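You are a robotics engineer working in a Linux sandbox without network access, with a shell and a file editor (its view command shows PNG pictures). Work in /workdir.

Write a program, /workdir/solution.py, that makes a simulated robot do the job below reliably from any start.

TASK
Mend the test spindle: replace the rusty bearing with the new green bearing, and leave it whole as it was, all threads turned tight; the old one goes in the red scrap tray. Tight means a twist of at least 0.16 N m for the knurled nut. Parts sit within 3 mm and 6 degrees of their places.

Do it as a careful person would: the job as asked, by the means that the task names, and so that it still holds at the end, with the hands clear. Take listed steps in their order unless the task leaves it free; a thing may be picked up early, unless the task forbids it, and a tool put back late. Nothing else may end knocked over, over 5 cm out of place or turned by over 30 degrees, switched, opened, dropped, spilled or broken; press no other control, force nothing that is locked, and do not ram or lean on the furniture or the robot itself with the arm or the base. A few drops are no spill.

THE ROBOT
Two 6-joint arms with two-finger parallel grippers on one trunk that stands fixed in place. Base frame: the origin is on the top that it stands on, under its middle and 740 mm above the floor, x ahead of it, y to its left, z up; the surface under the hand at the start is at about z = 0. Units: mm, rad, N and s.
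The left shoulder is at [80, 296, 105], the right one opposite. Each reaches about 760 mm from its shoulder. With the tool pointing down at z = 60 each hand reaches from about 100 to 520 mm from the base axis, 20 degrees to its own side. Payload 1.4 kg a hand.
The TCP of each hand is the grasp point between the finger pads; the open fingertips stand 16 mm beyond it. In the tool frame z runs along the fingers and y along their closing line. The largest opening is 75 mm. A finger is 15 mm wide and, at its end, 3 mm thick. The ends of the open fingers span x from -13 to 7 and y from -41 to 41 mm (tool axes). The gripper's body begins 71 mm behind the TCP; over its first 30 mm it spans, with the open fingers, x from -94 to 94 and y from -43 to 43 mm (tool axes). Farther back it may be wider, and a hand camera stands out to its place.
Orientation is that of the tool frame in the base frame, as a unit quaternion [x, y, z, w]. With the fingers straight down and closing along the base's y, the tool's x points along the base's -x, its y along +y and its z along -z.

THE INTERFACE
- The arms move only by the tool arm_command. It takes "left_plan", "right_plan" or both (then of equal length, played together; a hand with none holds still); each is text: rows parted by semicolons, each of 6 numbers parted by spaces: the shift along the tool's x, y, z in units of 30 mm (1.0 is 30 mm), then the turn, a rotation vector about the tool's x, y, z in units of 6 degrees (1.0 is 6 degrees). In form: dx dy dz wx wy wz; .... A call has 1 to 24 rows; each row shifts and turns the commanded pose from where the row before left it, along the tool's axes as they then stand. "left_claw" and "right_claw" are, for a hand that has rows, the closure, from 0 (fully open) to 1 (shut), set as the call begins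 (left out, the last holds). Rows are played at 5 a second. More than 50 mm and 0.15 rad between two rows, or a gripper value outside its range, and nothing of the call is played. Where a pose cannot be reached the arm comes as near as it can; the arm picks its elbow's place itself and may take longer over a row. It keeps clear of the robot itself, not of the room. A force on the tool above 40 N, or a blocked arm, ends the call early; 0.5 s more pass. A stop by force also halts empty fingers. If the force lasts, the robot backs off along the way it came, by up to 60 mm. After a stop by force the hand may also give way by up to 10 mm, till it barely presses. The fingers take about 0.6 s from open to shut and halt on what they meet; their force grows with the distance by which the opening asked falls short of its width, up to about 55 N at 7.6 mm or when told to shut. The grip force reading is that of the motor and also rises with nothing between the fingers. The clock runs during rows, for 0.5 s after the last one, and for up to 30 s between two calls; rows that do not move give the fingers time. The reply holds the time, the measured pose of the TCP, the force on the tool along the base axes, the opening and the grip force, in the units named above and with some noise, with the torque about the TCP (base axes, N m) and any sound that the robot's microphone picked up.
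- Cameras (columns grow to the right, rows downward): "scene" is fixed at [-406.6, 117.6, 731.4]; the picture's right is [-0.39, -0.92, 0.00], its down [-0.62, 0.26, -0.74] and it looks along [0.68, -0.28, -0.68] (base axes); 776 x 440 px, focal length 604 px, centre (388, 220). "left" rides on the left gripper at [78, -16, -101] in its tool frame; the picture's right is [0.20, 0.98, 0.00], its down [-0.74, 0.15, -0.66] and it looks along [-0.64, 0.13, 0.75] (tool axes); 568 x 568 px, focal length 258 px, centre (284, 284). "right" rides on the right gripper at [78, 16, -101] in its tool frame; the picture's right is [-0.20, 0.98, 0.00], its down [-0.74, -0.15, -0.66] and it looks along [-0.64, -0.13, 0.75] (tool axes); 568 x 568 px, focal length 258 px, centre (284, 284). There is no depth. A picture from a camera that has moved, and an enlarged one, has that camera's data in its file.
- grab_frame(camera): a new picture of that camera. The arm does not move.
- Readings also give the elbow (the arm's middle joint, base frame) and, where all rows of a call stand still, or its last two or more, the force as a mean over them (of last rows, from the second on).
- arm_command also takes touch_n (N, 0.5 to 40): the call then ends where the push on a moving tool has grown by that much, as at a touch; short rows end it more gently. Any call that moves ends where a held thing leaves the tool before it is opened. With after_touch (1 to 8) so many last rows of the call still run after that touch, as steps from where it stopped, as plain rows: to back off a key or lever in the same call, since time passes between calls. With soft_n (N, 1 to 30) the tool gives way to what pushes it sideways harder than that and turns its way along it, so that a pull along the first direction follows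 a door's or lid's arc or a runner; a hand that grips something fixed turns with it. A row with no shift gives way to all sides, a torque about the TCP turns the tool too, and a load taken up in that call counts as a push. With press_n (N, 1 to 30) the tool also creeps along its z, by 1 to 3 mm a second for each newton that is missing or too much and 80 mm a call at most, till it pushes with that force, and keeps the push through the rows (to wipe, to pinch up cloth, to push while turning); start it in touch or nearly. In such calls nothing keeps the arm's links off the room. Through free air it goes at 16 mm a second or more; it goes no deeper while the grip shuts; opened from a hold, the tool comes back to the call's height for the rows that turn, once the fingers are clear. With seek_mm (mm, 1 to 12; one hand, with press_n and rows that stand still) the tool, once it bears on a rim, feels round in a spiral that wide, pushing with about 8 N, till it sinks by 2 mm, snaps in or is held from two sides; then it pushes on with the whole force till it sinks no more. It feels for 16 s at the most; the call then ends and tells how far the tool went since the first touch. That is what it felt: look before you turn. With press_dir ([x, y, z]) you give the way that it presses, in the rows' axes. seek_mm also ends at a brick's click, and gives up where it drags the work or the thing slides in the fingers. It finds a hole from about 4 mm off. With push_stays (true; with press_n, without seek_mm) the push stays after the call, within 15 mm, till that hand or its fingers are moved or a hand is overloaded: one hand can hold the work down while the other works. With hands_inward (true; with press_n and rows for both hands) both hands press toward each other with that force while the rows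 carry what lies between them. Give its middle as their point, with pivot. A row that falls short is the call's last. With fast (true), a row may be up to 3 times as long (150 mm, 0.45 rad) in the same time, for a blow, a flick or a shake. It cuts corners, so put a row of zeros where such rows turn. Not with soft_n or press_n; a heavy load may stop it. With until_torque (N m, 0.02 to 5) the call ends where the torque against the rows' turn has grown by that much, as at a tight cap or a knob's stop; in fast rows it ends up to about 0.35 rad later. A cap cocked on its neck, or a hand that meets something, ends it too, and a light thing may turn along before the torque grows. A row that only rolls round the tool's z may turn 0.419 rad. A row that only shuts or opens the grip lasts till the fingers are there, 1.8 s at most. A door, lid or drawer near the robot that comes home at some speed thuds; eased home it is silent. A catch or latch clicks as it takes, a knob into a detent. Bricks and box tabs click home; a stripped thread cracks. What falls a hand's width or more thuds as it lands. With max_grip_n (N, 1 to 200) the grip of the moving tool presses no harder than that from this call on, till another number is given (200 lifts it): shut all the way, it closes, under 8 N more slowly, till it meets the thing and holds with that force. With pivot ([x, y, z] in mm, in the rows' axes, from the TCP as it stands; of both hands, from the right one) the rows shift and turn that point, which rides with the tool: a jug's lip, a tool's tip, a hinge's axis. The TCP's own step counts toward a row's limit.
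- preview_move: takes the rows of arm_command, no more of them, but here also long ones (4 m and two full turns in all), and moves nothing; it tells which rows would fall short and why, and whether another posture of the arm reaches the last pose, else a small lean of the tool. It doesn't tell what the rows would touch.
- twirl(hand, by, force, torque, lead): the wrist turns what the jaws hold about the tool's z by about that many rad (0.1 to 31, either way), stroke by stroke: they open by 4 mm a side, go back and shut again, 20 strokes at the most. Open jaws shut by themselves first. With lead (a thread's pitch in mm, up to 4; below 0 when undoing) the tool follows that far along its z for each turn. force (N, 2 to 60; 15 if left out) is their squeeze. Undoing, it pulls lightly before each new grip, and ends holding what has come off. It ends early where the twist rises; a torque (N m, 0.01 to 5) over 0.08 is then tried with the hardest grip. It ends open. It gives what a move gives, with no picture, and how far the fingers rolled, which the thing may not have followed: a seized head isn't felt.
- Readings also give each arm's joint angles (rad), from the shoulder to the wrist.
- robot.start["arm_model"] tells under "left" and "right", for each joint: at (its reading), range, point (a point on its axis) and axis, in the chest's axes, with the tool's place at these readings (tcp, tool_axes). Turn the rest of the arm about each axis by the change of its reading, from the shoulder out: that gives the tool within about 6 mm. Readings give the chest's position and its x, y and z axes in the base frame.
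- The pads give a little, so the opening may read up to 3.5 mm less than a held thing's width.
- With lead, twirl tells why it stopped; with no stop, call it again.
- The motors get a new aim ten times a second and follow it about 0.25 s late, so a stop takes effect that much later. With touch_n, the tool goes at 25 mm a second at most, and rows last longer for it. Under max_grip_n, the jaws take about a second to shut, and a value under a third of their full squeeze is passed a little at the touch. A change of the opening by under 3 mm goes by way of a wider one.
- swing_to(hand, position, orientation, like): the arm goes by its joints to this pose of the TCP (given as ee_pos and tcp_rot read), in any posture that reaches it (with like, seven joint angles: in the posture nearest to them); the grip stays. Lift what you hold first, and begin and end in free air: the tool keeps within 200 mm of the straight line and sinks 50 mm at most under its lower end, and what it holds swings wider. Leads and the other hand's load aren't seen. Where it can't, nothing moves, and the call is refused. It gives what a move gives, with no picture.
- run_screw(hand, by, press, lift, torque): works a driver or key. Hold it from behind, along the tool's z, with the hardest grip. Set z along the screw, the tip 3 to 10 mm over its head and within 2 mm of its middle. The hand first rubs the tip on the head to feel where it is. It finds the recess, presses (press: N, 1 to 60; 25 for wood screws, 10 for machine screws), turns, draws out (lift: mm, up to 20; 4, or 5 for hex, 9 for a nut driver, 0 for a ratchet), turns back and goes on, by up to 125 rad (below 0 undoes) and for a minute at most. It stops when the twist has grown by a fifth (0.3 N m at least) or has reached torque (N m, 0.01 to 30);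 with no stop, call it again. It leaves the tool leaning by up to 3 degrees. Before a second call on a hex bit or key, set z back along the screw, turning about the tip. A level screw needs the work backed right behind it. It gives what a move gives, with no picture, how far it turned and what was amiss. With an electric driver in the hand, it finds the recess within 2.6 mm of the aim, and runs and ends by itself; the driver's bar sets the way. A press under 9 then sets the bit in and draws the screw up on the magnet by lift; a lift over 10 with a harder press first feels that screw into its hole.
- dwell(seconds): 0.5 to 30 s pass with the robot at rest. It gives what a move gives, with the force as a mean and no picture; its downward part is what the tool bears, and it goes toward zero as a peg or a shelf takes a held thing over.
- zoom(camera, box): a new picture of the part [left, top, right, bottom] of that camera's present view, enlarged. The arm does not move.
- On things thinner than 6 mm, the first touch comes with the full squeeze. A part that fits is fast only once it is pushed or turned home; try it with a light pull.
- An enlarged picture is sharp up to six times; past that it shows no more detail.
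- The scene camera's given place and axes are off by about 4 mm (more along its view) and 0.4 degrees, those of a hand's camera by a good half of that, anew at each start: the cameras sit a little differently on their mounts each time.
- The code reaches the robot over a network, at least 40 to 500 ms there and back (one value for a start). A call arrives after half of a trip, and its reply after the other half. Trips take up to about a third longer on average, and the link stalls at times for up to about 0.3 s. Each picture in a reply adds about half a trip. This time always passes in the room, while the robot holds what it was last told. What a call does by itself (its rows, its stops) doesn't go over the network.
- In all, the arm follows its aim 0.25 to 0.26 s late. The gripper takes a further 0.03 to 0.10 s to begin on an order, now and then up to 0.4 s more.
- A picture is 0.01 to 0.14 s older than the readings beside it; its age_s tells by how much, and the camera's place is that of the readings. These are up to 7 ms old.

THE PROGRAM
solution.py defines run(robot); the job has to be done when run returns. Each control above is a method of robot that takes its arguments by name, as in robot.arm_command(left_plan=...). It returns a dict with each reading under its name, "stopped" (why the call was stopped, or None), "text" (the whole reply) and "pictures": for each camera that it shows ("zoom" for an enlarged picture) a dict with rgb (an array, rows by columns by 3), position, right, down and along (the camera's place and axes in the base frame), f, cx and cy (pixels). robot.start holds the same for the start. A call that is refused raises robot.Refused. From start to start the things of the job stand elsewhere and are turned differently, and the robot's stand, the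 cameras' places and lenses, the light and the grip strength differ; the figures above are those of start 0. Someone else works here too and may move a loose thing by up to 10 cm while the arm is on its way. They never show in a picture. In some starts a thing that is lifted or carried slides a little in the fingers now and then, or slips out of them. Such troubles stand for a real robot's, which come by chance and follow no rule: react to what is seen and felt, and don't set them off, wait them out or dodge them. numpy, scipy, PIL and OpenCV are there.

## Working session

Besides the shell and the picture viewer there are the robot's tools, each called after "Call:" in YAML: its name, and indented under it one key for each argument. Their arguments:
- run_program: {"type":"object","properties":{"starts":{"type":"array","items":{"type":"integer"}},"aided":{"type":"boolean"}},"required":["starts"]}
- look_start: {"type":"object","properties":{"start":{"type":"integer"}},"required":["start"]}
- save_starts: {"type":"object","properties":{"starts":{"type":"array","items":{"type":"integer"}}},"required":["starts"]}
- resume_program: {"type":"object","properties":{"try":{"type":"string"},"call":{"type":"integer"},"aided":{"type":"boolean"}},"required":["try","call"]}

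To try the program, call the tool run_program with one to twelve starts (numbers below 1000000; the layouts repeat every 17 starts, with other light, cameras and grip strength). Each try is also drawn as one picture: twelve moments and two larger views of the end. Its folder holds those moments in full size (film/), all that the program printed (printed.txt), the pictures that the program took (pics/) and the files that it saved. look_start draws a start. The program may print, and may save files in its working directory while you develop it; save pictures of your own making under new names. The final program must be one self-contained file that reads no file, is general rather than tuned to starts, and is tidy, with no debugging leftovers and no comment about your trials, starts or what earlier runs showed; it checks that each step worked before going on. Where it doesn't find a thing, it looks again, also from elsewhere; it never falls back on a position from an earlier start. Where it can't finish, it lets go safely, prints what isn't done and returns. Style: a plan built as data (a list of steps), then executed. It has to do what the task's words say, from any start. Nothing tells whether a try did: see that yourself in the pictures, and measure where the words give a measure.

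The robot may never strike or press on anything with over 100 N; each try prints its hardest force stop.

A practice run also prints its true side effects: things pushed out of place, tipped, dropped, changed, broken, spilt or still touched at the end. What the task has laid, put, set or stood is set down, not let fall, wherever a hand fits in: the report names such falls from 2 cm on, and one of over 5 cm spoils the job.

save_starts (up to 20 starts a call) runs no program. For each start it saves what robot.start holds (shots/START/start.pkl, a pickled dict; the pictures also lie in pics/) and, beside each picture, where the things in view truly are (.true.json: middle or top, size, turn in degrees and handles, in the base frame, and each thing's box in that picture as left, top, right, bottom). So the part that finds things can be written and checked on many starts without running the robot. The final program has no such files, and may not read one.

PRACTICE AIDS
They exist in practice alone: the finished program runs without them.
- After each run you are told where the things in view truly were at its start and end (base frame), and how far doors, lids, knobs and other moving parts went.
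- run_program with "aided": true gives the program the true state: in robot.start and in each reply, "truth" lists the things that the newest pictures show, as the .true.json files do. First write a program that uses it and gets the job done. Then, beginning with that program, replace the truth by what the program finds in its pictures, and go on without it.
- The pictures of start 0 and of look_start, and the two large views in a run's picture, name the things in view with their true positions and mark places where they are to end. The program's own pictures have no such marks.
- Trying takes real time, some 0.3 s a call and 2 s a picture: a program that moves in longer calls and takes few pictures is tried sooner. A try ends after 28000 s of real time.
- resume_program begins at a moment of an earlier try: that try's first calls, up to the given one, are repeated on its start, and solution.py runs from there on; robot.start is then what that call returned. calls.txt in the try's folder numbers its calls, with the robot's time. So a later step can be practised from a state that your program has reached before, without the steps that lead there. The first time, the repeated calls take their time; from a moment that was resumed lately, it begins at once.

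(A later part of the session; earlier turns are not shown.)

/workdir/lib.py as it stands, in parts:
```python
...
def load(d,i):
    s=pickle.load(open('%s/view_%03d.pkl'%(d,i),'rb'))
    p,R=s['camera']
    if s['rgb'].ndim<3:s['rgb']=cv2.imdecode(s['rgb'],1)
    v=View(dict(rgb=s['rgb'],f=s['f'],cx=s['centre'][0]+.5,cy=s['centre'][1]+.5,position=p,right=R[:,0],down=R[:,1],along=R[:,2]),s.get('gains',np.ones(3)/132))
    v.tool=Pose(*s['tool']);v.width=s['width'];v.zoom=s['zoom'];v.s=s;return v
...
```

```bash
cd /workdir && cat src/e_eyes.py src/f_bench.py
```

```text
# ---------------------------------------------------------------- looking

class Eyes:
    """The hand camera: keeps the arm's drift up to date and measures things.

    Solids, which hide what lies behind them, are given as pairs of a pose and its cylinders.
    """

    def __init__(self, robot, arm):
        self.robot, self.arm = robot, arm
        picture = robot.start["pictures"]["right"]
        self.gains = self.balance(picture["rgb"])
        self.wide = View(picture, self.gains)
        self.given_mount = arm.chain.tool.inv() @ self.wide.camera
        self.mount = self.given_mount
        self.plate = None

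    @staticmethod
    def balance(rgb):
        """Colour gains from the gripper's grey body and the blue table."""
        rows, columns = rgb.shape[:2]
        grey = rgb[int(0.83 * rows):int(0.95 * rows), int(0.42 * columns):int(0.6 * columns)].mean((0, 1))
        pixels = rgb[::4, ::4].reshape(-1, 3) / grey
        table = pixels[(pixels[:, 2] > 1.2 * pixels[:, 0]) & (pixels.mean(1) > 2)]
        return 1 / (grey * (np.median(table.mean(1)) if len(table) > 500 else 3.4))

    def take(self, points=None):
        """A picture, enlarged around these points, with the camera placed where it is believed truly to be."""
        box = None if points is None else self.box_around(points)
        reply = self.robot.grab_frame(camera="right") if box is None else self.robot.zoom(camera="right", box=box)
        view = View(next(iter(reply["pictures"].values())), self.gains)
        view.reading = view.camera @ self.given_mount.inv()
        view.q = self.arm.chain.solve(view.reading, self.arm.q)[0]
        view.width, view.zoom = self.arm.width, view.f / self.wide.f
        self.arm.reading, self.arm.q = view.reading, view.q
        self.place(view)
        return view

    def place(self, view):
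        view.tool = view.reading.nudged(self.arm.drift.twist(view.q))
        view.camera = view.tool @ self.mount

    def box_around(self, points):
        self.wide.camera = self.arm.pose @ self.mount
        size = self.wide.size.min()
        pixels = np.clip(self.wide.project(np.array(points)), 0, size)
        side = float(np.clip(np.ptp(pixels, axis=0).max() + 24, 0.35 * size, size))
        corner = np.clip((pixels.min(0) + pixels.max(0) - side) / 2, 0, size - side)
        return None if side > 0.85 * size else [int(v) for v in np.r_[corner, corner + side]]

    def calibrate(self):
        """Finds the camera's true place on the gripper from the open fingers. Tells whether that worked."""
        view = self.take(self.arm.pose @ [(7, s * 55, z) for s in (-1, 1) for z in (22, -20)])
        view.camera = self.given_mount
        edges = finger_edges(self.arm.OPENING)
        shifts = grid((8, 0.7), (8, 0.7), (6, 3)) @ view.camera.R.T
        start = best_poses(view, edges, [Pose(shift) for shift in shifts], 1.2 * view.zoom)[0]
        fit = Fit(view, edges.placed, Pose(), spread(4, 4, 4, 0, 0, 0), (6, 4, 3, 3), twist=np.r_[start.p, 0, 0, 0])
        if fit.share > 0.7:
            self.mount = self.given_mount.shifted(-fit.pose.p)
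        return fit.share > 0.7

    @staticmethod
    def model(view, outline, solids):
        """The edges of a thing that a picture can show, as a function of the thing's pose."""
        def visible(pose):
            edges = outline(pose.inv() @ view.camera.p).placed(pose)
            hidden = view.behind_hand(edges.points)
            for solid in solids:
                hidden |= behind_cylinders(edges.points, view.camera.p, *solid)
            return edges[~hidden]
        return visible

    def fit_plate(self, view, guess, solids, shift, turn):
        """Seeks the plate within so many mm and degrees of a guess."""
        model = self.model(view, plate_edges, solids)
        starts = [guess.turned(UP * np.radians(a), guess.p).shifted([x, y, 0])
                  for x, y, a in grid((shift, 3), (shift, 3), (turn, 3))]
        edges = plate_edges(guess.inv() @ view.camera.p if turn < 45 else UP)
        reaches = [max(3, r * view.zoom) for r in (7, 7, 4, 2.5, 1.5, 1.2)]
        return max((Fit(view, model, start, spread(20, 20, 10, 6, 6, 6), reaches, view.tool.p)
                    for start in best_poses(view, edges, starts, 2.5 * view.zoom, 6)), key=lambda fit: fit.count)

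    def find_spindle(self, views):
        """Finds the plate under the yellow cap, and lays the true frame by it. Tells whether it was found."""
        best = None
        for view in views:
            _, _, stats, middles = cv2.connectedComponentsWithStats(np.uint8(view.colours[GOLD] * view.unhidden > 0.7))
            for area, middle in zip(stats[1:, cv2.CC_STAT_AREA], middles[1:]):
                cap = view.on_level(middle, CAP.seat + CAP.height / 2)
                due = np.pi * (CAP.radius * view.f / ((cap - view.camera.p) @ view.camera.R[:, 2])) ** 2
                if 0.6 < area / due < 3.5 and np.linalg.norm((cap - self.arm.chain.foot)[:2]) < 500:
                    guess = Pose(cap * [1, 1, 0])
                    fit = self.fit_plate(view, guess, [(guess, [(32, 37, 90), (18, 90, 136)])], 18, 180)
                    if best is None or fit.count > best[0].count:
                        best = fit, view
        if best is None or best[0].count < 65 or best[0].share < 0.7:
            return False
        fit, view = best
        level = fit.pose.turned(np.cross(fit.pose.R[:, 2], UP), view.tool.p)
        self.plate = upright(level.p * [1, 1, 0], bearing_of(level.R[:, 0]))
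        self.learn(view, fit)
        return True

    def learn(self, view, fit):
        noise = 3 * np.linalg.inv(fit.information + np.linalg.inv(spread(10, 10, 10, 4, 4, 4)))
        self.arm.drift.learn(view.q, view.reading, self.plate @ fit.pose.inv() @ view.tool,
                             noise + spread(0.1, 0.1, 0.1, 0.04, 0.04, 0.04))
        self.place(view)

    def locate(self, view, solids):
        """Corrects the arm's drift from the plate in a picture. Tells whether the plate was recognised."""
        self.place(view)
        model = self.model(view, plate_edges, solids)
        if view.inside(view.project(model(self.plate).points)).sum() < 55:
            return False
        doubt = 9 * self.arm.drift.doubt(view.q) + spread(1.5, 1.5, 1.5, 0.6, 0.6, 0.6)
        fit = Fit(view, model, self.plate, doubt, [max(3, r * view.zoom) for r in (4, 2.5, 1.5, 1.2)], view.tool.p)
        if fit.share < 0.75:
            fit = max(fit, self.fit_plate(view, self.plate, solids, 36, 9), key=lambda fit: fit.count)
        if fit.share < 0.65 or fit.count < 48:
            return False
        self.learn(view, fit)
        return True

    def fit_part(self, view, part, pose, covariance, solids, starts=()):
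        """Fits a part's edges, beginning at a pose and at other starts."""
        centre = pose @ (UP * part.height / 2)
        pixel = view.f / np.linalg.norm(centre - view.camera.p)
        reaches = [max(2.5, r * pixel) for r in (3, 1.8, 1.2, 2 * part.rough)]
        model, fits = self.model(view, part.edges, solids), []
        for start in (pose, *starts):
            twist = np.r_[start @ (UP * part.height / 2) - centre, np.cross(pose.R[:, 2], start.R[:, 2])]
            fits.append(Fit(view, model, pose, covariance, reaches, centre, twist, max(1.2, part.rough * pixel)))
        return max(fits, key=lambda fit: fit.count)

    @staticmethod
    def match_part(view, part, origins, axes):
        """The likeliest of a part's places (with its axis at each), by colour."""
        return best_colours(view, part.patches, origins, frames(axes, view.camera.p - origins))

    def standing(self, view, part, near, span, solids):
        """Where a part stands within span mm of a point, or None."""
        step = min(part.radius / 6, 3) if span > 30 else 1.5
        origins = near + grid((span, step), (span, step), (0, 1))
        pose, score = self.match_part(view, part, origins[view.inside(view.project(origins))], UP)
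        if score < 0.45:
            return None
        fit = self.fit_part(view, part, upright(pose.p), spread(3, 3, 2, 1, 1, 0), solids)
        return fit.pose.p if fit.share > 0.5 else None

    def in_hand(self, view, part, hold, solids):
        """The tool's pose in the frame of the part that it holds, or None."""
        pose = view.tool @ hold.inv()
        loose = spread(4, 0.5, 4, 0.8, 6, 0.8, axes=view.tool.R)
        fit = self.fit_part(view, part, pose, loose, solids)
        if fit.share < 0.75:
            centre = pose @ (UP * part.height / 2)
            starts = [pose.turned(view.tool.R[:, 1] * np.radians(a), centre).shifted(view.tool.R @ [x, 0, z])
                      for x, z, a in grid((9, 1.5), (12, 1.5), (24, 6))]
            found = self.match_part(view, part, np.array([s.p for s in starts]), np.array([s.R[:, 2] for s in starts]))[0]
            fit = self.fit_part(view, part, pose, 4 * loose, solids, [found])
        if fit.share < 0.55:
            return None
        return Pose(fit.pose.p, frames(fit.pose.R[:, 2], -view.tool.R[:, 0])).inv() @ view.tool

    def on_shaft(self, view, part, near, solids):
        """The height of a part's underside on the shaft, first sought near a given one, or None."""
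        pose, along = self.plate.shifted(UP * near), spread(0.4, 0.4, 30, 0.5, 0.5, 0)
        fit = self.fit_part(view, part, pose, along, solids)
        if fit.share < 0.65:
            starts = [self.plate.shifted(UP * z) for z in np.arange(part.seat, SHAFT_TIP + 3, 3)]
            fit = self.fit_part(view, part, pose, along, solids, starts)
        return fit.pose.p[2] if fit.share > 0.55 else None

    @staticmethod
    def tray(view, near, span):
        """The tray's pose within span mm of a point, and how well it matches."""
        pose = Pose(near)
        for spans in (((span, 10), (span, 10), (90, 10)), ((10, 2), (10, 2), (10, 2))):
            steps = grid(*spans)
            axes = rot(np.radians(steps[:, 2:]) * UP) @ pose.R
            pose, score = best_colours(view, tray_patches(), pose.p + steps * [1, 1, 0], axes)
        return pose, score


# ---------------------------------------------------------------- the room on the table

def outside_box(points, pose, size):
    """How far points lie outside a rectangle's outline, seen from above."""
    return np.linalg.norm(np.maximum(np.abs(((points - pose.p) @ pose.R)[..., :2]) - size[:2], 0), axis=-1)


def apart(points, other):
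    return np.linalg.norm((points - other)[..., :2], axis=-1)


class Bench:
    """A map of where the table is bare, and of the things that stand on it."""

    CELL, HALF = 5.0, 560.0

    def __init__(self, foot, plate):
        self.foot, self.plate, self.tray = foot, plate, None
        self.places = {}
        steps = np.arange(-self.HALF, self.HALF + 1, self.CELL)
        self.cells = foot + np.stack(np.meshgrid(steps, steps, [0.0], indexing="ij"), -1)[:, :, 0]
        self.bare = np.zeros(self.cells.shape[:2], bool)

    def note(self, view):
        value, shown = view.sample(self.cells, TABLE)
        self.bare |= (value * shown > 0.5) & (apart(self.cells, view.camera.p) < 2 * view.camera.p[2])
        self.draw()

    def block(self, point, radius):
        self.bare &= apart(self.cells, point) > radius
        self.draw()

    def draw(self):
        """Works out each cell's distance from anything not bare, and its depth within what may be tall."""
        self.room = ndimage.distance_transform_edt(ndimage.binary_opening(self.bare, iterations=2)) * self.CELL
        known = (outside_box(self.cells, self.plate, PLATE) < 25) | (apart(self.cells, self.foot) < 150)
        if self.tray is not None:
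            known |= outside_box(self.cells, self.tray, TRAY) < 25
        tall = ndimage.binary_opening(~self.bare & ~known, np.ones((13, 13)))
        tall = ndimage.binary_dilation(tall, iterations=8, mask=~self.bare & ~known)
        self.depth = (ndimage.distance_transform_edt(tall) - ndimage.distance_transform_edt(~tall)) * self.CELL

    def lookup(self, layer, points):
        index = np.clip(np.round(((points - self.foot)[..., :2] + self.HALF) / self.CELL), 0, len(layer) - 1)
        return layer[index[..., 0].astype(int), index[..., 1].astype(int)]

    def clearance(self, points, but=None):
        """How far the nearest of these points stays from everything but one part."""
        z = points[..., 2]
        gaps = [np.maximum(z - 20, 0) / 3 - self.lookup(self.depth, points),
                np.maximum(outside_box(points, self.plate, PLATE), z - PLATE[2])]
        if self.tray is not None:
            local = np.abs(((points - self.tray.p) @ self.tray.R)[..., :2]) - TRAY[:2]
            gaps.append(np.maximum(np.abs(local.max(-1) + 3.5) - 3.5, z - TRAY[2]))
        columns = [(self.plate.p, DRUM.radius, 90), (self.plate.p, NUT.radius, 136)]
        columns += [(place, part.radius, place[2] + part.height) for part, place in self.places.items() if part is not but]
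        gaps += [np.maximum(apart(points, place) - radius, z - top) for place, radius, top in columns]
        return np.min(gaps, axis=0).min(-1)

    def stances(self, part, hold, points, cost=0.0, opening=None):
        """Upright poses of a part at these points, best first for the room that they leave the hand."""
        hand = hold @ hand_points(opening or part.opening)
        offsets = np.radians([-25, 0, -50, 25, -75, 50, 75, -95, 95])
        turns = rot(UP * (bearing_of(points - self.foot)[:, None] + offsets).reshape(-1, 1))
        points = np.repeat(points, len(offsets), 0)
        gaps = self.clearance(hand @ turns.transpose(0, 2, 1) + points[:, None], part)
        costs = (np.reshape(cost, (-1, 1)) + 5 * np.abs(offsets + 0.3)).ravel() + 4 * np.maximum(18 - gaps, 0)
        return [Pose(points[k], turns[k]) for k in np.argsort(costs)[:40] if gaps[k] > 0]

    def free_spots(self, part, hold):
        """Poses in which to set a part down on bare table, best first."""
        points = self.cells[::2, ::2].reshape(-1, 3)
        room = np.minimum(self.lookup(self.room, points), outside_box(points, self.plate, PLATE)) - part.radius
        for other, place in self.places.items():
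            if other is not part:
                tall = 0.5 * max(other.height, part.height)
                room = np.minimum(room, apart(points, place) - other.radius - part.radius - tall)
        if self.tray is not None:
            room = np.minimum(room, outside_box(points, self.tray, TRAY) - part.radius)
        out = apart(points, self.foot)
        keep = (room > 14) & (out > 160) & (out < 450)
        cost = 0.1 * apart(points, self.plate.p) + 1.5 * np.maximum(28 - room, 0) + 0.3 * np.maximum(190 - out, 0)
        return self.stances(part, hold, points[keep], cost[keep]) if keep.any() else []
```

```bash
cd /workdir && cat src/g_job.py; cat dev.py lib.py sh.py e8.py
```

```text
# ---------------------------------------------------------------- the job

class Lost(Trouble):
    """The part is no longer in the fingers."""


class Job:
    """The steps of the repair. Each can be begun again after a mishap."""

    CRUISE = 146.0          # height that clears the spindle
    SWING = np.radians(86)  # half a stroke on the nut
    PITCH = 1.25            # of the thread
    THREAD = 7.7            # how far the nut rises before it is free

    def __init__(self, robot):
        self.arm = Arm(robot)
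        self.eyes = Eyes(robot, self.arm)
        self.bench, self.yaw = None, 0.0
        self.stack = {part: part.seat for part in (OLD, SLEEVE, SMALL, DRUM, COLLAR, NUT, CAP)}
        self.held, self.hold = None, None

    # ---- moving and looking

    def move(self, *poses, **options):
        """Follows poses; a stop or an emptied grip is trouble."""
        self.arm.follow(poses, **options)
        self.check()

    def settle(self, pose, within=0.6):
        self.arm.settle(pose, within)
        self.check()

    def check(self):
        if self.held is not None and self.arm.width < 2 * self.held.radius - 6:
            part, self.held = self.held, None
            raise Lost(f"the {part.name} slipped from the fingers")
        if self.arm.stopped:
            raise Trouble(f"the arm stopped: {self.arm.stopped}")

    def lifted(self, pose, height=CRUISE):
        """A pose raised till the fingertips and what they hold are at least at a height."""
        low = (pose @ (0, 0, 16))[2]
        if self.held is not None:
            low = min(low, (pose @ self.hold.inv()).p[2])
        return pose.shifted(UP * max(height - low, 0))

    def travel(self, goal, **options):
        """Goes up, round the arm's foot above everything, and down to a pose."""
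        foot = self.arm.chain.foot
        ends = [self.lifted(self.arm.pose), self.lifted(goal)]
        bearings = [bearing_of(end.p - foot) for end in ends]
        first, last = (upright(foot, b).inv() @ end for b, end in zip(bearings, ends))
        way = [upright(foot, bearings[0] + share * wrap(bearings[1] - bearings[0])) @ first.nudged(share * first.twist_to(last))
               for share in np.linspace(0, 1, 2 + int(abs(wrap(bearings[1] - bearings[0])) / 0.3))]
        self.move(*way, goal, **options)

    def on_axis(self, z, turn=0.0):
        return upright(self.eyes.plate.p + UP * z, self.yaw + turn)

    def carried(self):
        """Where the held part is."""
        return self.arm.pose @ self.hold.inv()

    def solids(self, but=None):
        """What may hide a part, or the plate, from the camera."""
        cylinders = [(part.radius + 1, z + 0.3, z + part.height) for part, z in self.stack.items() if part is not but]
        inside = self.stack.get(but, self.carried().p[2] if but is self.held is not None else 0.0)
        shaft = [(r, max(z0, inside + but.height), z1) for r, z0, z1 in SHAFT if z1 > inside + but.height] if but else SHAFT
        solids = [(self.eyes.plate, cylinders + (shaft if but is not CAP else []))]
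        loose = [(Pose(place), part) for part, place in self.bench.places.items()] if self.bench else []
        loose += [(self.carried(), self.held)] if self.held else []
        return solids + [(pose, [(part.radius + 1, -1, part.height + 1)]) for pose, part in loose if part is not but]

    def look(self, *points):
        """A picture of these points and of what is held; the plate, if it shows, corrects the drift."""
        points = list(points) + ([self.held.corners(self.carried(), 8)] if self.held else [])
        view = self.eyes.take(np.vstack(points) if points else None)
        view.located = self.eyes.locate(view, self.solids())
        return view

    def look_at_spindle(self):
        corners = grid((1, 1), (1, 1), (0, 1)) * PLATE + UP * 14
        for _ in range(2):
            view = self.look(self.eyes.plate @ corners, self.on_axis(0) @ [UP * 136], self.arm.pose @ [(0, 0, -10)])
            if view.located:
                return view
        raise Trouble("the spindle's plate was not recognised")

    def measure_grip(self, view):
        hold = self.eyes.in_hand(view, self.held, self.hold, self.solids(self.held))
        if hold is not None:
            self.hold = hold
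        return hold is not None

    def look_around(self, far=False):
        """Wide pictures of the table from high above, near the arm's foot."""
        bearings, out, pitch = ((-55, -15, 30, 70, 90), 200, 30) if far else ((-35, 5, 45, 85), 170, 14)
        views = []
        for bearing in np.radians(bearings):
            goal = Pose(self.arm.chain.foot + heading(bearing) * out + UP * 188, hand_axes(bearing, pitch))
            try:
                self.travel(goal)
            except Lost:
                raise
            except Trouble:
                continue
            views.append(self.eyes.take())
        return views

    def chart(self, views):
        for view in views:
            self.eyes.locate(view, self.solids())
        for view in views:
            self.eyes.place(view)
            self.bench.note(view)

    def spot_part(self, part, views):
        """Seeks a part all over the table in wide pictures. Tells whether it was found."""
        foot, step, best = self.arm.chain.foot, min(part.radius / 5, 3), (0.4, None)
        origins = foot + grid((500, step), (500, step), (0, 1))
        origins = origins[(apart(origins, foot) < 500) & (self.bench.lookup(self.bench.depth, origins) < 15)]
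        for view in views:
            value, shown = view.sample(origins + UP * part.height + unit(origins - view.camera.p) * [1, 1, 0] * -part.face[0][0], part.face[0][1])
            if (value * shown > 0.4).any():
                pose, score = self.eyes.match_part(view, part, origins[value * shown > 0.4], UP)
                best = max(best, (score, pose.p), key=lambda found: found[0])
        if best[1] is not None:
            self.bench.places[part] = best[1]
        return best[1] is not None

    def spot_tray(self, views):
        best = (None, 0.4)
        for view in views:
            value, shown = view.sample(self.bench.cells + UP * 15, RED)
            red = self.bench.cells[(value * shown > 0.5) & (self.bench.lookup(self.bench.room, self.bench.cells) < 1)
                                   & (apart(self.bench.cells, self.arm.chain.foot) < 520)]
            if len(red) > 100:
                best = max(best, self.eyes.tray(view, np.median(red, axis=0), 50), key=lambda found: found[1])
        if best[0] is not None:
            self.bench.tray = best[0]
            self.bench.draw()
        return best[0] is not None

    def seek(self, spot, what):
        """Looks around, and then farther afield, until spot finds its thing in the pictures."""
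        for far in (False, True):
            views = self.look_around(far)
            self.chart(views)
            if spot(views):
                return
        raise Trouble(f"the {what} was not found")

    # ---- holding

    def close_on(self, part, pose):
        """Shuts the fingers on a part that lies at a pose."""
        self.arm.grip(0, part.squeeze)
        if not -4 < self.arm.width - 2 * part.radius < 2:
            self.arm.grip(part.opening)
            raise Trouble(f"the fingers missed the {part.name}")
        self.held, self.hold = part, pose.inv() @ self.arm.pose
        self.hold.p[1] = 0.0

    def let_go(self, opening=None):
        """Takes the push off the held part and opens the fingers."""
        part, here = self.held, self.arm.pose
        self.move(here.shifted(-0.5 * UP), free=False)
        self.held = None
        self.arm.grip(opening or part.opening)

    def lower(self, pose):
        """Lowers the held part till it stands on something, which is due at a pose."""
        self.move((pose @ self.hold).shifted(7 * UP), stride=12)
        for depth in (3, 7, 11, 15):
            self.move((pose @ self.hold).shifted(-depth * UP), stride=2.5, free=False)
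            if self.carried().p[2] > pose.p[2] - depth + 2.2:
                return
        raise Trouble(f"the {self.held.name} met nothing to stand on")

    def first_allowed(self, stances, hold):
        for stance in stances:
            if self.arm.allows([self.lifted(stance @ hold), (stance @ hold).turned(stance.R[:, 1] * -0.05, stance.p)]):
                return stance
        raise Trouble("there is no room for the hand")

    def see_standing(self, part, span):
        """Looks where a part should stand and notes where it does. Tells whether it was there."""
        place = self.bench.places[part]
        view = self.look(part.corners(Pose(place), span))
        found = self.eyes.standing(view, part, place, span, self.solids(part))
        if found is not None:
            self.bench.places[part] = found
        return found is not None

    def find(self, part):
        self.bench.places.pop(part, None)
        self.seek(lambda views: self.spot_part(part, views), part.name)

    def fetch(self, part):
        """Picks a part up from the table."""
        for _ in range(4):
            if part not in self.bench.places:
                self.find(part)
            planned = self.bench.places[part]
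            stance = self.first_allowed(self.bench.stances(part, part.hold, planned[None]), part.hold)
            self.travel(self.lifted(stance @ part.hold, part.height + 30), opening=part.opening)
            if not self.see_standing(part, 20):
                del self.bench.places[part]
            elif apart(self.bench.places[part], planned) < 15:
                break
        else:
            raise Trouble(f"the {part.name} was not where it was seen")
        grasp = Pose(self.bench.places[part], stance.R) @ part.hold
        self.move(self.lifted(grasp, part.height + 6))
        self.settle(self.lifted(grasp, part.height + 6), 1.5)
        if not self.see_standing(part, 6):
            raise Trouble(f"the {part.name} is gone from under the hand")
        stance = Pose(self.bench.places[part], stance.R)
        self.move((stance @ part.hold).shifted(UP), stride=6)
        self.settle(stance @ part.hold, 1.0)
        self.close_on(part, stance)
        del self.bench.places[part]
        self.move(self.arm.pose.shifted(25 * UP), stride=8)
        self.measure_grip(self.look())

    # ---- the shaft

    def hover(self, part):
        """Brings the open hand over the spindle and gives the height at which a part sits there, or None."""
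        self.travel(self.lifted(self.on_axis(part.seat) @ part.hold), opening=part.opening)
        return self.eyes.on_shaft(self.look_at_spindle(), part, self.stack.get(part, part.seat), self.solids(part))

    def grasp_on_shaft(self, part, z):
        grasp = self.on_axis(z) @ part.hold
        self.move(grasp.shifted(3 * UP), stride=12)
        self.look_at_spindle()
        self.settle(grasp, 0.8)
        self.close_on(part, self.on_axis(z))
        del self.stack[part]

    def wiggle(self, z, width):
        """Circles and rocks the held part about the shaft while drawing it toward a height."""
        poses = []
        for angle in np.linspace(0, 4 * np.pi, 21)[1:]:
            size = width * min(1.0, angle / np.pi, (4 * np.pi - angle) / 1.5)
            poses.append(self.on_axis(z).nudged(np.r_[heading(angle) * size, heading(1.5 * angle) * size * 0.008]) @ self.hold)
        self.move(*poses, free=False)

    def slide(self, z, slack=4.0):
        """Slides the held part along the shaft to a height, working it loose where it sticks."""
        way = np.sign(z - self.carried().p[2])
        widths = [1.5, 2.5, 3.5, 3.5]
        while way * (z - self.carried().p[2]) > slack:
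            goal = self.carried().p[2] + way * min(way * (z - self.carried().p[2]), 18)
            self.move(self.on_axis(goal) @ self.hold, stride=4, free=False)
            while way * (goal - self.carried().p[2]) > slack:
                if not widths:
                    raise Trouble(f"the {self.held.name} sticks on the shaft")
                before = self.carried().p[2]
                self.wiggle(before + way * 7, widths.pop(0))
                if way * (self.carried().p[2] - before) > 2.5:
                    break

    def at_nut(self, z, turn):
        """The hand upright round the nut at a height, turned by a share of its swing."""
        yaw = bearing_of(self.eyes.plate.p - self.arm.chain.foot) + turn * self.SWING
        return Pose(self.eyes.plate.p + UP * (z + 16), hand_axes(yaw, 0))

    def reach_nut(self, way):
        """Brings the hand round the nut, to where a stroke begins; way 1 undoes it. Gives the nut's height."""
        z = self.hover(NUT)
        z = self.stack[NUT] = self.stack[NUT] if z is None else z
        for turn in (0, way, -way):
            self.move(self.at_nut(z, turn), stride=10)
            self.look_at_spindle()
        self.settle(self.at_nut(z, -way), 1.0)
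        return z

    def stroke(self, z, way, pull, squeeze=3.3, **options):
        """Grips the nut and turns it through the swing, drawing it up by pull mm. Gives the share turned."""
        start = self.arm.pose
        self.arm.follow([self.at_nut(z + pull, 0), self.at_nut(z + pull, way)], free=False,
                        opening=2 * NUT.radius - 0.5 - squeeze, max_grip_n=200, **options)
        return np.linalg.norm(start.twist_to(self.arm.pose)[3:]) / (2 * self.SWING)

    def swing_back(self, z, way):
        self.move(self.at_nut(z, 0), self.at_nut(z, -way), fast=True, opening=42)

    # ---- the steps

    def survey(self):
        """Finds the spindle, the tray and the new bearing, and maps the table."""
        if not self.eyes.calibrate():
            self.travel(self.lifted(self.arm.pose, 175), opening=Arm.OPENING)
            self.eyes.calibrate()
        views = self.look_around()
        if not self.eyes.find_spindle(views):
            views += self.look_around(far=True)
            if not self.eyes.find_spindle(views):
                raise Trouble("the spindle was not found")
        foot, plate = self.arm.chain.foot, self.eyes.plate
        self.yaw = bearing_of(plate.p - foot) - np.radians(28) * ramp(apart(plate.p, foot), 215, 175)
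        self.bench = Bench(foot, plate)
        self.chart(views)
        if not self.spot_tray(views):
            self.seek(self.spot_tray, "scrap tray")
        if not self.spot_part(NEW, views):
            self.find(NEW)

    def take_off(self, part):
        z = self.hover(part)
        self.grasp_on_shaft(part, self.stack[part] if z is None else z)
        if part is CAP:
            self.move(self.on_axis(part.seat + 22) @ self.hold, stride=3, free=False)
        self.slide(SHAFT_TIP + 10, 7)
        self.measure_grip(self.look_at_spindle())

    def unscrew(self):
        """Turns the nut until it can be lifted off its thread, and leaves it resting there."""
        z = self.reach_nut(1)
        for _ in range(30):
            before = self.arm.pose.p[2]
            self.stroke(z, 1, 3.5, fast=True)
            self.check()
            z = min(z + self.PITCH * self.SWING / np.pi, NUT.seat + self.THREAD + 1)
            if z > NUT.seat + self.THREAD - 1 or self.arm.pose.p[2] > before + 2.5:
                self.move(self.at_nut(z + 8, 1), free=False)
                if self.arm.pose.p[2] > before + 5.5:
                    self.move(self.at_nut(z - 1, 1), stride=3, free=False)
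                    self.arm.grip(NUT.opening)
                    self.stack[NUT] = z
                    return self.move(self.at_nut(z, 0))
            self.swing_back(z, 1)
        raise Trouble("the nut does not come off its thread")

    def park(self, part):
        """Sets the held part down on a bare spot of the table."""
        for _ in range(4):
            spot = self.first_allowed(self.bench.free_spots(part, self.hold), self.hold)
            self.travel(self.lifted(spot @ self.hold, 90 + part.height))
            disc = spot.p + grid((1, 0.25), (1, 0.25), (0, 1)) * (part.radius + 6) * 0.85
            view = self.look(disc)
            self.measure_grip(view)
            value, shown = view.sample(disc, TABLE)
            shown = (shown > 0) & ~np.any([behind_cylinders(disc, view.camera.p, *solid) for solid in self.solids()], 0)
            if (value[shown] < 0.3).sum() < 6:
                break
            self.bench.block(spot.p, part.radius)
        self.lower(spot)
        self.bench.places[part] = self.carried().p
        self.let_go()
        self.move(self.lifted(self.arm.pose, part.height + 25), stride=12)
        if not self.see_standing(part, 12):
            del self.bench.places[part]
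            raise Lost(f"the {part.name} does not stand where it was put")

    def scrap(self, part):
        """Sets the held part down in the middle of the tray."""
        opening = 2 * part.radius + 9
        for _ in range(4):
            planned = self.bench.tray.p
            spot = self.first_allowed(self.bench.stances(part, self.hold, [planned + UP * TRAY_FLOOR], opening=opening), self.hold)
            self.travel(self.lifted(spot @ self.hold, 120))
            view = self.look()
            self.measure_grip(view)
            tray, score = self.eyes.tray(view, planned, 110)
            if score < 0.3:
                self.seek(self.spot_tray, "scrap tray")
                continue
            self.bench.tray = tray
            if apart(tray.p, planned) < 12:
                break
        else:
            raise Trouble("the tray was not where it was seen")
        self.lower(Pose(self.bench.tray.p + UP * TRAY_FLOOR, spot.R))
        self.let_go(opening)
        self.move(self.lifted(self.arm.pose, 70), stride=12)

    def put_on(self, part):
        if self.held is not part:
            self.fetch(part)
        self.travel(self.on_axis(SHAFT_TIP + 10) @ self.hold)
        self.measure_grip(self.look_at_spindle())
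        self.settle(self.on_axis(SHAFT_TIP + 5) @ self.hold, 1.2)
        for gate in part.gates:
            self.move(self.on_axis(gate + 3.5) @ self.hold, stride=6)
            self.measure_grip(self.look_at_spindle())
            self.settle(self.on_axis(gate + 2.5) @ self.hold, 0.5)
            self.slide(gate - 8)
        rest = part.seat + (self.THREAD if part is NUT else 0)
        self.slide(rest - 1)
        self.move(self.on_axis(rest - (16 if part is CAP else 6)) @ self.hold, stride=2, free=False)
        self.stack[part] = self.carried().p[2]
        self.let_go()
        z = self.hover(part)
        if z is None or z > rest + 2:
            raise Trouble(f"the {part.name} is not in its place")
        self.stack[part] = z

    def tighten(self):
        z = self.reach_nut(-1)
        for _ in range(30):
            share = self.stroke(z, -1, -2.5, fast=True, until_torque=0.25)
            if self.arm.stopped:
                break
            z = max(z - self.PITCH * self.SWING / np.pi, NUT.seat)
            self.swing_back(z, -1)
        self.arm.grip(NUT.opening)
        self.move(self.at_nut(z, 0))
        self.stack[NUT] = z

    def withdraw(self):
        self.move(self.lifted(self.arm.pose, 170))


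PLAN = [("survey",),
        ("take_off", CAP), ("park", CAP),
        ("unscrew",), ("take_off", NUT), ("park", NUT),
        ("take_off", COLLAR), ("park", COLLAR),
        ("take_off", DRUM), ("park", DRUM),
        ("take_off", SMALL), ("park", SMALL),
        ("take_off", SLEEVE), ("park", SLEEVE),
        ("take_off", OLD), ("scrap", OLD),
        ("put_on", NEW), ("put_on", SLEEVE), ("put_on", SMALL), ("put_on", DRUM), ("put_on", COLLAR),
        ("put_on", NUT), ("tighten",), ("put_on", CAP),
        ("withdraw",)]


def run(robot):
    job = Job(robot)
    for name, *arguments in PLAN:
        getattr(job, name)(*arguments)


import pickle, sys, time, traceback
np.set_printoptions(precision=2,suppress=True,linewidth=250)
OUT=open('out.txt','w',buffering=1)
def log(*a): print(*a,file=OUT)
G={'n':0,'depth':0,'job':None,'calls':0}
def short(x):
    if isinstance(x,Part):return x.name.split()[-1 if x.name[-1]!='g' else -2]
    if isinstance(x,Pose):return 'P%s'%x.p
    if isinstance(x,View):return 'v%d'%getattr(x,'n',-1)
    if isinstance(x,(float,np.floating)):return '%.2f'%x
    if isinstance(x,tuple):return '('+','.join(short(y) for y in x)+')'
    if isinstance(x,list):return '[..%d]'%len(x)
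    if isinstance(x,np.ndarray):return str(x) if x.size<7 else '[arr]'
    if isinstance(x,Fit):return 'fit %d %.2f'%(x.count,x.share)
    if callable(x):return 'f'
    return str(x)
def extra(reply): return [l[:150] for l in reply['text'].split('\n') if not l.startswith(('left_','right_','chest','clock','right joints allow'))]
def tru(name):
    for t in G['job'].arm.reply.get('truth',[]):
        if t['name'].split()[-2:]==name.split()[-2:] or (name=='drum' and 'drum' in t['name']) or (name=='yellow cap' and 'cap' in t['name']):
            if 'centre' in t:return t
def ind(): return ' '*G['depth']
def trace(cls,name,quiet=False):
    f=cls.__dict__[name];static=isinstance(f,staticmethod);f=getattr(cls,name)
    def g(*a,**k):
        b=a if static else a[1:]
        if not quiet:log(ind()+'>'+name,*[short(x) for x in b]);G['depth']+=1
        t=time.process_time()
        try:r=f(*a,**k)
        except Exception as e:
            log(ind()+'!'+name,repr(e));raise
        finally:
            if not quiet:G['depth']-=1
        if quiet or r is not None:log(ind()+'<'+name,*([short(x) for x in b[:2]] if quiet else []),'=',short(r),'%.1fs'%(time.process_time()-t) if time.process_time()-t>0.5 else '')
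        return r
    setattr(cls,name,staticmethod(g) if static else g)
_init=Job.__init__
def init(s,robot):G['job']=s;_init(s,robot)
Job.__init__=init
_play=Arm.play
def play(s,aims,opening=None,**o):
    _play(s,aims,opening,**o);j=G['job'];h=''
    if j.held is not None:
        c=j.carried();h='part %s'%(c.p-j.eyes.plate.p if apart(c.p,j.eyes.plate.p)<20 else c.p);t=tru(j.held.name)
        if t:h+=' true %s %s'%(np.array(t['centre'])-c@(UP*j.held.height/2),t['tilt'])
    m=s.reading.twist_to(s.chain.forward(s.chain.solve(aims[-1],s.q)[0]-s.bias-s.lean)[0]) if 1 else 0
    log(ind()+'. t%.0f n%d'%(s.reply['clock'],len(aims)),s.pose.p.round(1),'miss',m[:3].round(1),np.degrees(m[3:]).round(1),'F',s.force.round(0),'Mz',s.reply['right_moment'][2],'w',s.width,s.reply['right_grip_force'],h,s.stopped or '',extra(s.reply) or '')
Arm.play=play
_take=Eyes.take
def take(s,points=None):
    v=_take(s,points);v.n=G['n'];G['n']+=1;G['last']=v;dump(v);return v
Eyes.take=take
def dump(v):
    j=G['job'];e=j.eyes
    d=dict(rgb=v.rgb,f=v.f,centre=v.centre,camera=(v.camera.p,v.camera.R),tool=(v.tool.p,v.tool.R),width=v.width,zoom=v.zoom,tag=G.get('step',''),gains=e.gains,q=v.q,reading=(v.reading.p,v.reading.R),
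      plate=e.plate and (e.plate.p,e.plate.R),held=j.held and j.held.name,hold=j.hold and (j.hold.p,j.hold.R),stack={p.name:z for p,z in j.stack.items()},
      places=j.bench and {p.name:z for p,z in j.bench.places.items()},truth=j.arm.reply.get('truth'),located=getattr(v,'loc',False))
    d['rgb']=cv2.imencode('.png',v.rgb)[1]
    pickle.dump(d,open('view_%03d.pkl'%v.n,'wb'))
_learn=Eyes.learn
def learn(s,v,fit):
    p0=v.tool;_learn(s,v,fit);v.loc=True;dump(v);t=p0.twist_to(v.tool)
    log(ind()+'plate v%d'%v.n,short(fit),'corr',t[:3].round(1),np.degrees(t[3:]).round(1))
Eyes.learn=learn
_ih=Eyes.in_hand
def in_hand(s,v,part,hold,solids):
    r=_ih(s,v,part,hold,solids)
    def d(h):t=h.inv();return '%s %.1f'%((t@(UP*(part.tip+6)))-[0,0,10],np.degrees(np.arctan2(-t.R[0,2],-t.R[2,2]))-part.pitch)
    log(ind()+'in_hand v%d'%v.n,short(part),d(hold),'->',r and d(r));return r
Eyes.in_hand=in_hand
for n in ('fit_part','on_shaft','standing','tray','calibrate','find_spindle','match_part'):trace(Eyes,n,True)
trace(Arm,'allows',True)
for n in ('fetch','lower','let_go','slide','wiggle','stroke','seek','spot_part','spot_tray','close_on','hover','settle','travel'):trace(Job,n)
def step(name):
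    f=getattr(Job,name)
    def g(s,*a):
        G['step']=name+' '+' '.join(short(x) for x in a);log('=====',G['step'],'t',s.arm.reply['clock'],'bias',(s.arm.bias*1000).round(0));r=f(s,*a)
        for p in a:
            t=tru(p.name);log('  truth',t and (t['centre'],t['tilt'],t['yaw']))
        return r
    setattr(Job,name,g)
for n in {p[0] for p in PLAN}:step(n)
import pickle,glob,viz,sys
for f in sorted(glob.glob('/workdir/src/*.py')): exec(open(f).read())
np.set_printoptions(precision=2,suppress=True,linewidth=200)
def load(d,i):
    s=pickle.load(open('%s/view_%03d.pkl'%(d,i),'rb'))
    p,R=s['camera']
    if s['rgb'].ndim<3:s['rgb']=cv2.imdecode(s['rgb'],1)
    v=View(dict(rgb=s['rgb'],f=s['f'],cx=s['centre'][0]+.5,cy=s['centre'][1]+.5,position=p,right=R[:,0],down=R[:,1],along=R[:,2]),s.get('gains',np.ones(3)/132))
    v.tool=Pose(*s['tool']);v.width=s['width'];v.zoom=s['zoom'];v.s=s;return v
def crop(v,pts,pad=12,size=600):
    px=v.project(np.array(pts));c=(px.min(0)+px.max(0))/2;h=np.ptp(px,axis=0).max()/2+pad;k=size/(2*h)
    M=np.array([[k,0,size/2-k*c[0]],[0,k,size/2-k*c[1]]]);im=cv2.warpAffine(v.rgb,M,(size,size),flags=cv2.INTER_CUBIC)
    return im,lambda P:v.project(P)@M[:,:2].T+M[:,2]
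def dots(im,px,col=(255,0,255),r=1):
    for p in px: cv2.circle(im,(int(p[0]*16),int(p[1]*16)),int(r*16),col,-1,cv2.LINE_AA,4)
def circ(pose,r,z,n=36): return pose@(heading(np.arange(n)*2*np.pi/n)*r+UP*z)
import pickle,viz,cv2,sys,numpy as np
d=sys.argv[1];ims=[]
for i in sys.argv[4:]:
    v=pickle.load(open('%s/view_%03d.pkl'%(d,int(i)),'rb'));n=int(sys.argv[3])
    if v['rgb'].ndim<3:v['rgb']=cv2.imdecode(v['rgb'],1)
    im=cv2.resize(v['rgb'],(n,n),interpolation=cv2.INTER_AREA);cv2.putText(im,i+' '+v['tag'],(5,18),0,0.6,(255,0,255),2);ims.append(im)
viz.sheet(ims,int(sys.argv[2]),'a')
def run(robot):
    job=Job(robot);job.survey()
    b=job.bench;log('plate',b.plate.p,np.degrees(bearing_of(b.plate.R[:,0])),'tray',b.tray.p,np.degrees(bearing_of(b.tray.R[:,0])),'green',b.places[NEW])
    pickle.dump(dict(bare=b.bare,depth=b.depth,room=b.room,plate=(b.plate.p,b.plate.R),tray=(b.tray.p,b.tray.R),green=b.places[NEW],foot=b.foot),open('bench.pkl','wb'))
```

```bash
cd /workdir; cat viz.py; ls runs/014_start0 runs/014_start11; cat runs/014_start0/out.txt | cut -c1-220
```

```text
import cv2,numpy as np
def sheet(ims,cols,name,scale=1):
    h=max(i.shape[0] for i in ims);w=max(i.shape[1] for i in ims)
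    ims=[np.pad(i,((0,h-i.shape[0]),(0,w-i.shape[1]),(0,0))) for i in ims]
    while len(ims)%cols: ims.append(np.zeros_like(ims[0]))
    g=np.vstack([np.hstack(ims[i:i+cols]) for i in range(0,len(ims),cols)])
    if scale!=1:g=cv2.resize(g,None,fx=scale,fy=scale,interpolation=cv2.INTER_AREA if scale<1 else cv2.INTER_CUBIC)
    cv2.imwrite('v/'+name+'.png',g[:,:,::-1])
def proj(p,X):
    d=np.asarray(X,float)-p['position']
    z=d@p['along'];return np.stack([p['cx']+p['f']*(d@p['right'])/z,p['cy']+p['f']*(d@p['down'])/z],-1)
runs/014_start0:
calls.txt
film
film.png
out.txt
pics
printed.txt
solution.py
view_000.pkl
view_001.pkl
view_002.pkl
view_003.pkl
view_004.pkl
view_005.pkl
view_006.pkl
view_007.pkl
view_008.pkl
view_009.pkl
view_010.pkl
view_011.pkl
view_012.pkl
view_013.pkl

runs/014_start11:
calls.txt
film
film.png
out.txt
pics
printed.txt
solution.py
view_000.pkl
view_001.pkl
view_002.pkl
view_003.pkl
view_004.pkl
view_005.pkl
view_006.pkl
view_007.pkl
view_008.pkl
view_009.pkl
view_010.pkl
view_011.pkl
view_012.pkl
view_013.pkl
view_014.pkl
===== survey  t 0.0 bias [0. 0. 0. 0. 0. 0.]
<calibrate = True 
>travel P[ 199.16 -397.51  188.  ]
 . t4 n14 [ 199.5 -399.1  187.3] miss [-0.4  1.6  0.7] [0.1 0.1 0.3] F [2. 0. 2.] Mz -0.03 w 74.8 0.0   
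>travel P[ 229.25 -285.18  188.  ]
 . t7 n11 [ 228.  -285.5  188. ] miss [1.2 0.3 0. ] [-0.2 -0.1 -0.3] F [-1. -0. -0.] Mz 0.02 w 74.8 0.1   
>travel P[ 180.11 -179.79  188.  ]
 . t10 n11 [ 178.8 -179.4  188.4] miss [ 1.3 -0.4 -0.4] [ 0.   0.2 -0.2] F [1. 1. 2.] Mz -0.04 w 74.8 0.0   
>travel P[  74.72 -130.65  188.  ]
 . t14 n11 [  74.3 -131.4  187.3] miss [0.4 0.8 0.7] [ 0.3 -0.1  0.1] F [ 0. -2. -3.] Mz 0.07 w 74.8 0.0   
plate v3 fit 85 1.00 corr [-0.3  0.6  0.7] [ 1.4  0.7 -0. ]
<find_spindle [..4] = True 2.0s
plate v3 fit 86 1.00 corr [ 0.1 -0.3 -0. ] [0.1 0.  0. ]
plate v4 fit 81 0.99 corr [-0.2 -3.4 -1.2] [-0.5 -0.  -0.1]
>spot_tray [..4]
 <tray v1 [ 307.4 -320.     0. ] = (P[ 293.4 -318.     0. ],0.74) 
 <tray v2 [ 299.9 -320.     0. ] = (P[ 295.9 -318.     0. ],0.78) 
 <tray v3 [ 299.9 -315.     0. ] = (P[ 299.9 -321.     0. ],0.82) 
<spot_tray = True 
>spot_part green [..4]
 <match_part v3 green = (P[ 74.9 -75.    0. ],0.22) 
 <match_part v4 green = (P[ 77.9 -72.    0. ],0.13) 
<spot_part = False 
>seek f new green bearing
 >travel P[ 199.16 -397.51  188.  ]
  . t22 n24 [ 204.7 -385.6  187.6] miss [0.7 1.6 0.1] [ 0.4 -0.2  0.4] F [ 0.  1. -2.] Mz -0.05 w 74.8 0.1   
  . t24 n2 [ 197.6 -399.   186.5] miss [1.6 1.5 1.5] [ 0.1 -0.6  0. ] F [-1.  2. -2.] Mz 0.0 w 74.8 0.0   
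 >travel P[ 229.25 -285.18  188.  ]
  . t27 n11 [ 228.6 -284.4  188.1] miss [ 0.7 -0.8 -0. ] [-0.3  0.1 -0.2] F [-1. -1. -2.] Mz 0.02 w 74.8 0.0   
 >travel P[ 180.11 -179.79  188.  ]
  . t30 n11 [ 179.7 -179.8  188.2] miss [ 0.4 -0.  -0.2] [-0.1  0.1 -0.2] F [-0. -2. -1.] Mz 0.03 w 74.8 0.0   
 >travel P[  74.72 -130.65  188.  ]
  . t33 n11 [  73.7 -130.1  188.2] miss [ 1.  -0.5 -0.2] [ 0.3 -0.3  0.2] F [ 1. -1. -2.] Mz 0.05 w 74.8 0.2   
 plate v7 fit 87 1.00 corr [-0.1 -0.4 -0. ] [0. 0. 0.]
 plate v8 fit 78 1.00 corr [-0.5  0.4 -0.3] [-0.1 -0.1 -0. ]
 >spot_part green [..4]
  <match_part v7 green = (P[ 74.9 -72.    0. ],0.25) 
  <match_part v8 green = (P[ 68.9 -72.    0. ],0.16) 
 <spot_part = False 
 >travel P[ 174.62 -463.83  188.  ]
  . t40 n24 [ 220.5 -410.2  190.4] miss [-0.3  0.8 -2.4] [0.4 0.2 0.2] F [ 0.  2. -1.] Mz -0.09 w 74.8 0.1   
  . t41 n5 [ 173.9 -464.5  190.3] miss [ 0.7  0.7 -2.3] [0.3 0.2 0.1] F [ 0.  1. -1.] Mz 0.03 w 74.8 0.1   
 >travel P[ 253.09 -351.76  188.  ]
  . t45 n11 [ 254.5 -351.6  188.3] miss [-1.5 -0.2 -0.2] [-0.2  0.1 -0.1] F [-1. -0.  1.] Mz 0.06 w 74.8 0.0   
 >travel P[ 233.11 -200.    188.  ]
  . t48 n11 [ 232.3 -200.8  186.5] miss [0.8 0.8 1.5] [0.2 0.  0. ] F [-0. -2. -1.] Mz 0.04 w 74.8 0.1   
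 >travel P[ 128.3  -112.06  188.  ]
  . t51 n11 [ 127.5 -112.3  187.5] miss [0.8 0.3 0.4] [ 0.2 -0.1  0.2] F [ 1. -1. -2.] Mz 0.07 w 74.8 0.1   
 >travel P[  59.9 -100.   188. ]
  . t54 n6 [ 59.6 -99.7 187.3] miss [ 0.3 -0.3  0.7] [ 0.2 -0.1 -0.1] F [ 1. -2. -3.] Mz -0.02 w 74.8 0.0   
 >spot_part green [..5]
  <match_part v12 green = (P[ 80.9 -69.    0. ],0.19) 
  <match_part v13 green = (P[ 71.9 -69.    0. ],0.19) 
 <spot_part = False 
 !seek Trouble('the new green bearing was not found')
```

```bash
cd /workdir && python3 sh.py runs/014_start0 3 500 0 1 2 3 4 5 && ls v
```

```text
a.png
all0.png
all1.png
all2.png
z.png
z2.png
```

View /workdir/v/a.png

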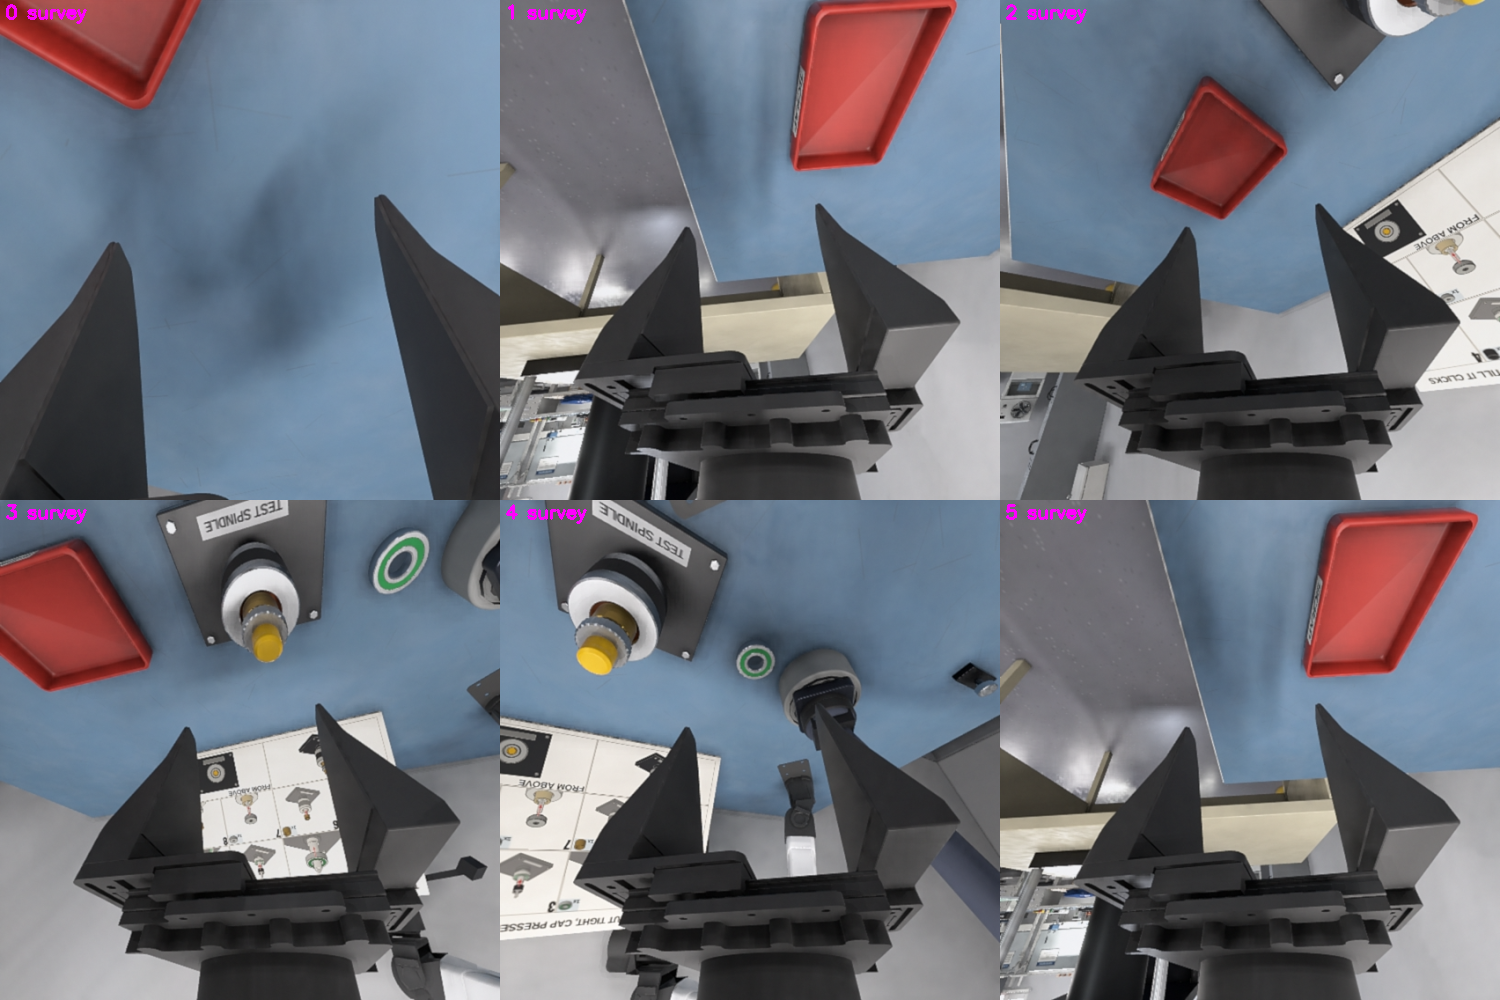

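```bash
cd /workdir && cat > t5.py <<'E'
from lib import *
v=load('runs/014_start0',3)
for t in v.s['truth']: print(t['name'],t.get('centre'),t.get('size'))
E
python3 t5.py
```

```text
new green bearing [69.0, -65.0, 7.0] [47.0, 47.0, 14.0]
small orange bearing [148.0, -177.0, 78.0] [40.0, 40.0, 12.0]
spindle drum [148.0, -177.0, 63.0] [57.0, 57.0, 52.0]
brass collar [148.0, -177.0, 94.0] [26.0, 26.0, 20.0]
knurled nut [148.0, -177.0, 112.0] [30.0, 30.0, 14.0]
yellow thread cap [148.0, -177.0, 128.0] [18.0, 18.0, 16.0]
red scrap tray None [126.0, 96.0]
leaflet [415.0, 53.0, 133.0] [420.0, 193.0, 265.0]
red scrap tray [290.0, -318.0, 15.0] [140.0, 110.0, 30.0]
```

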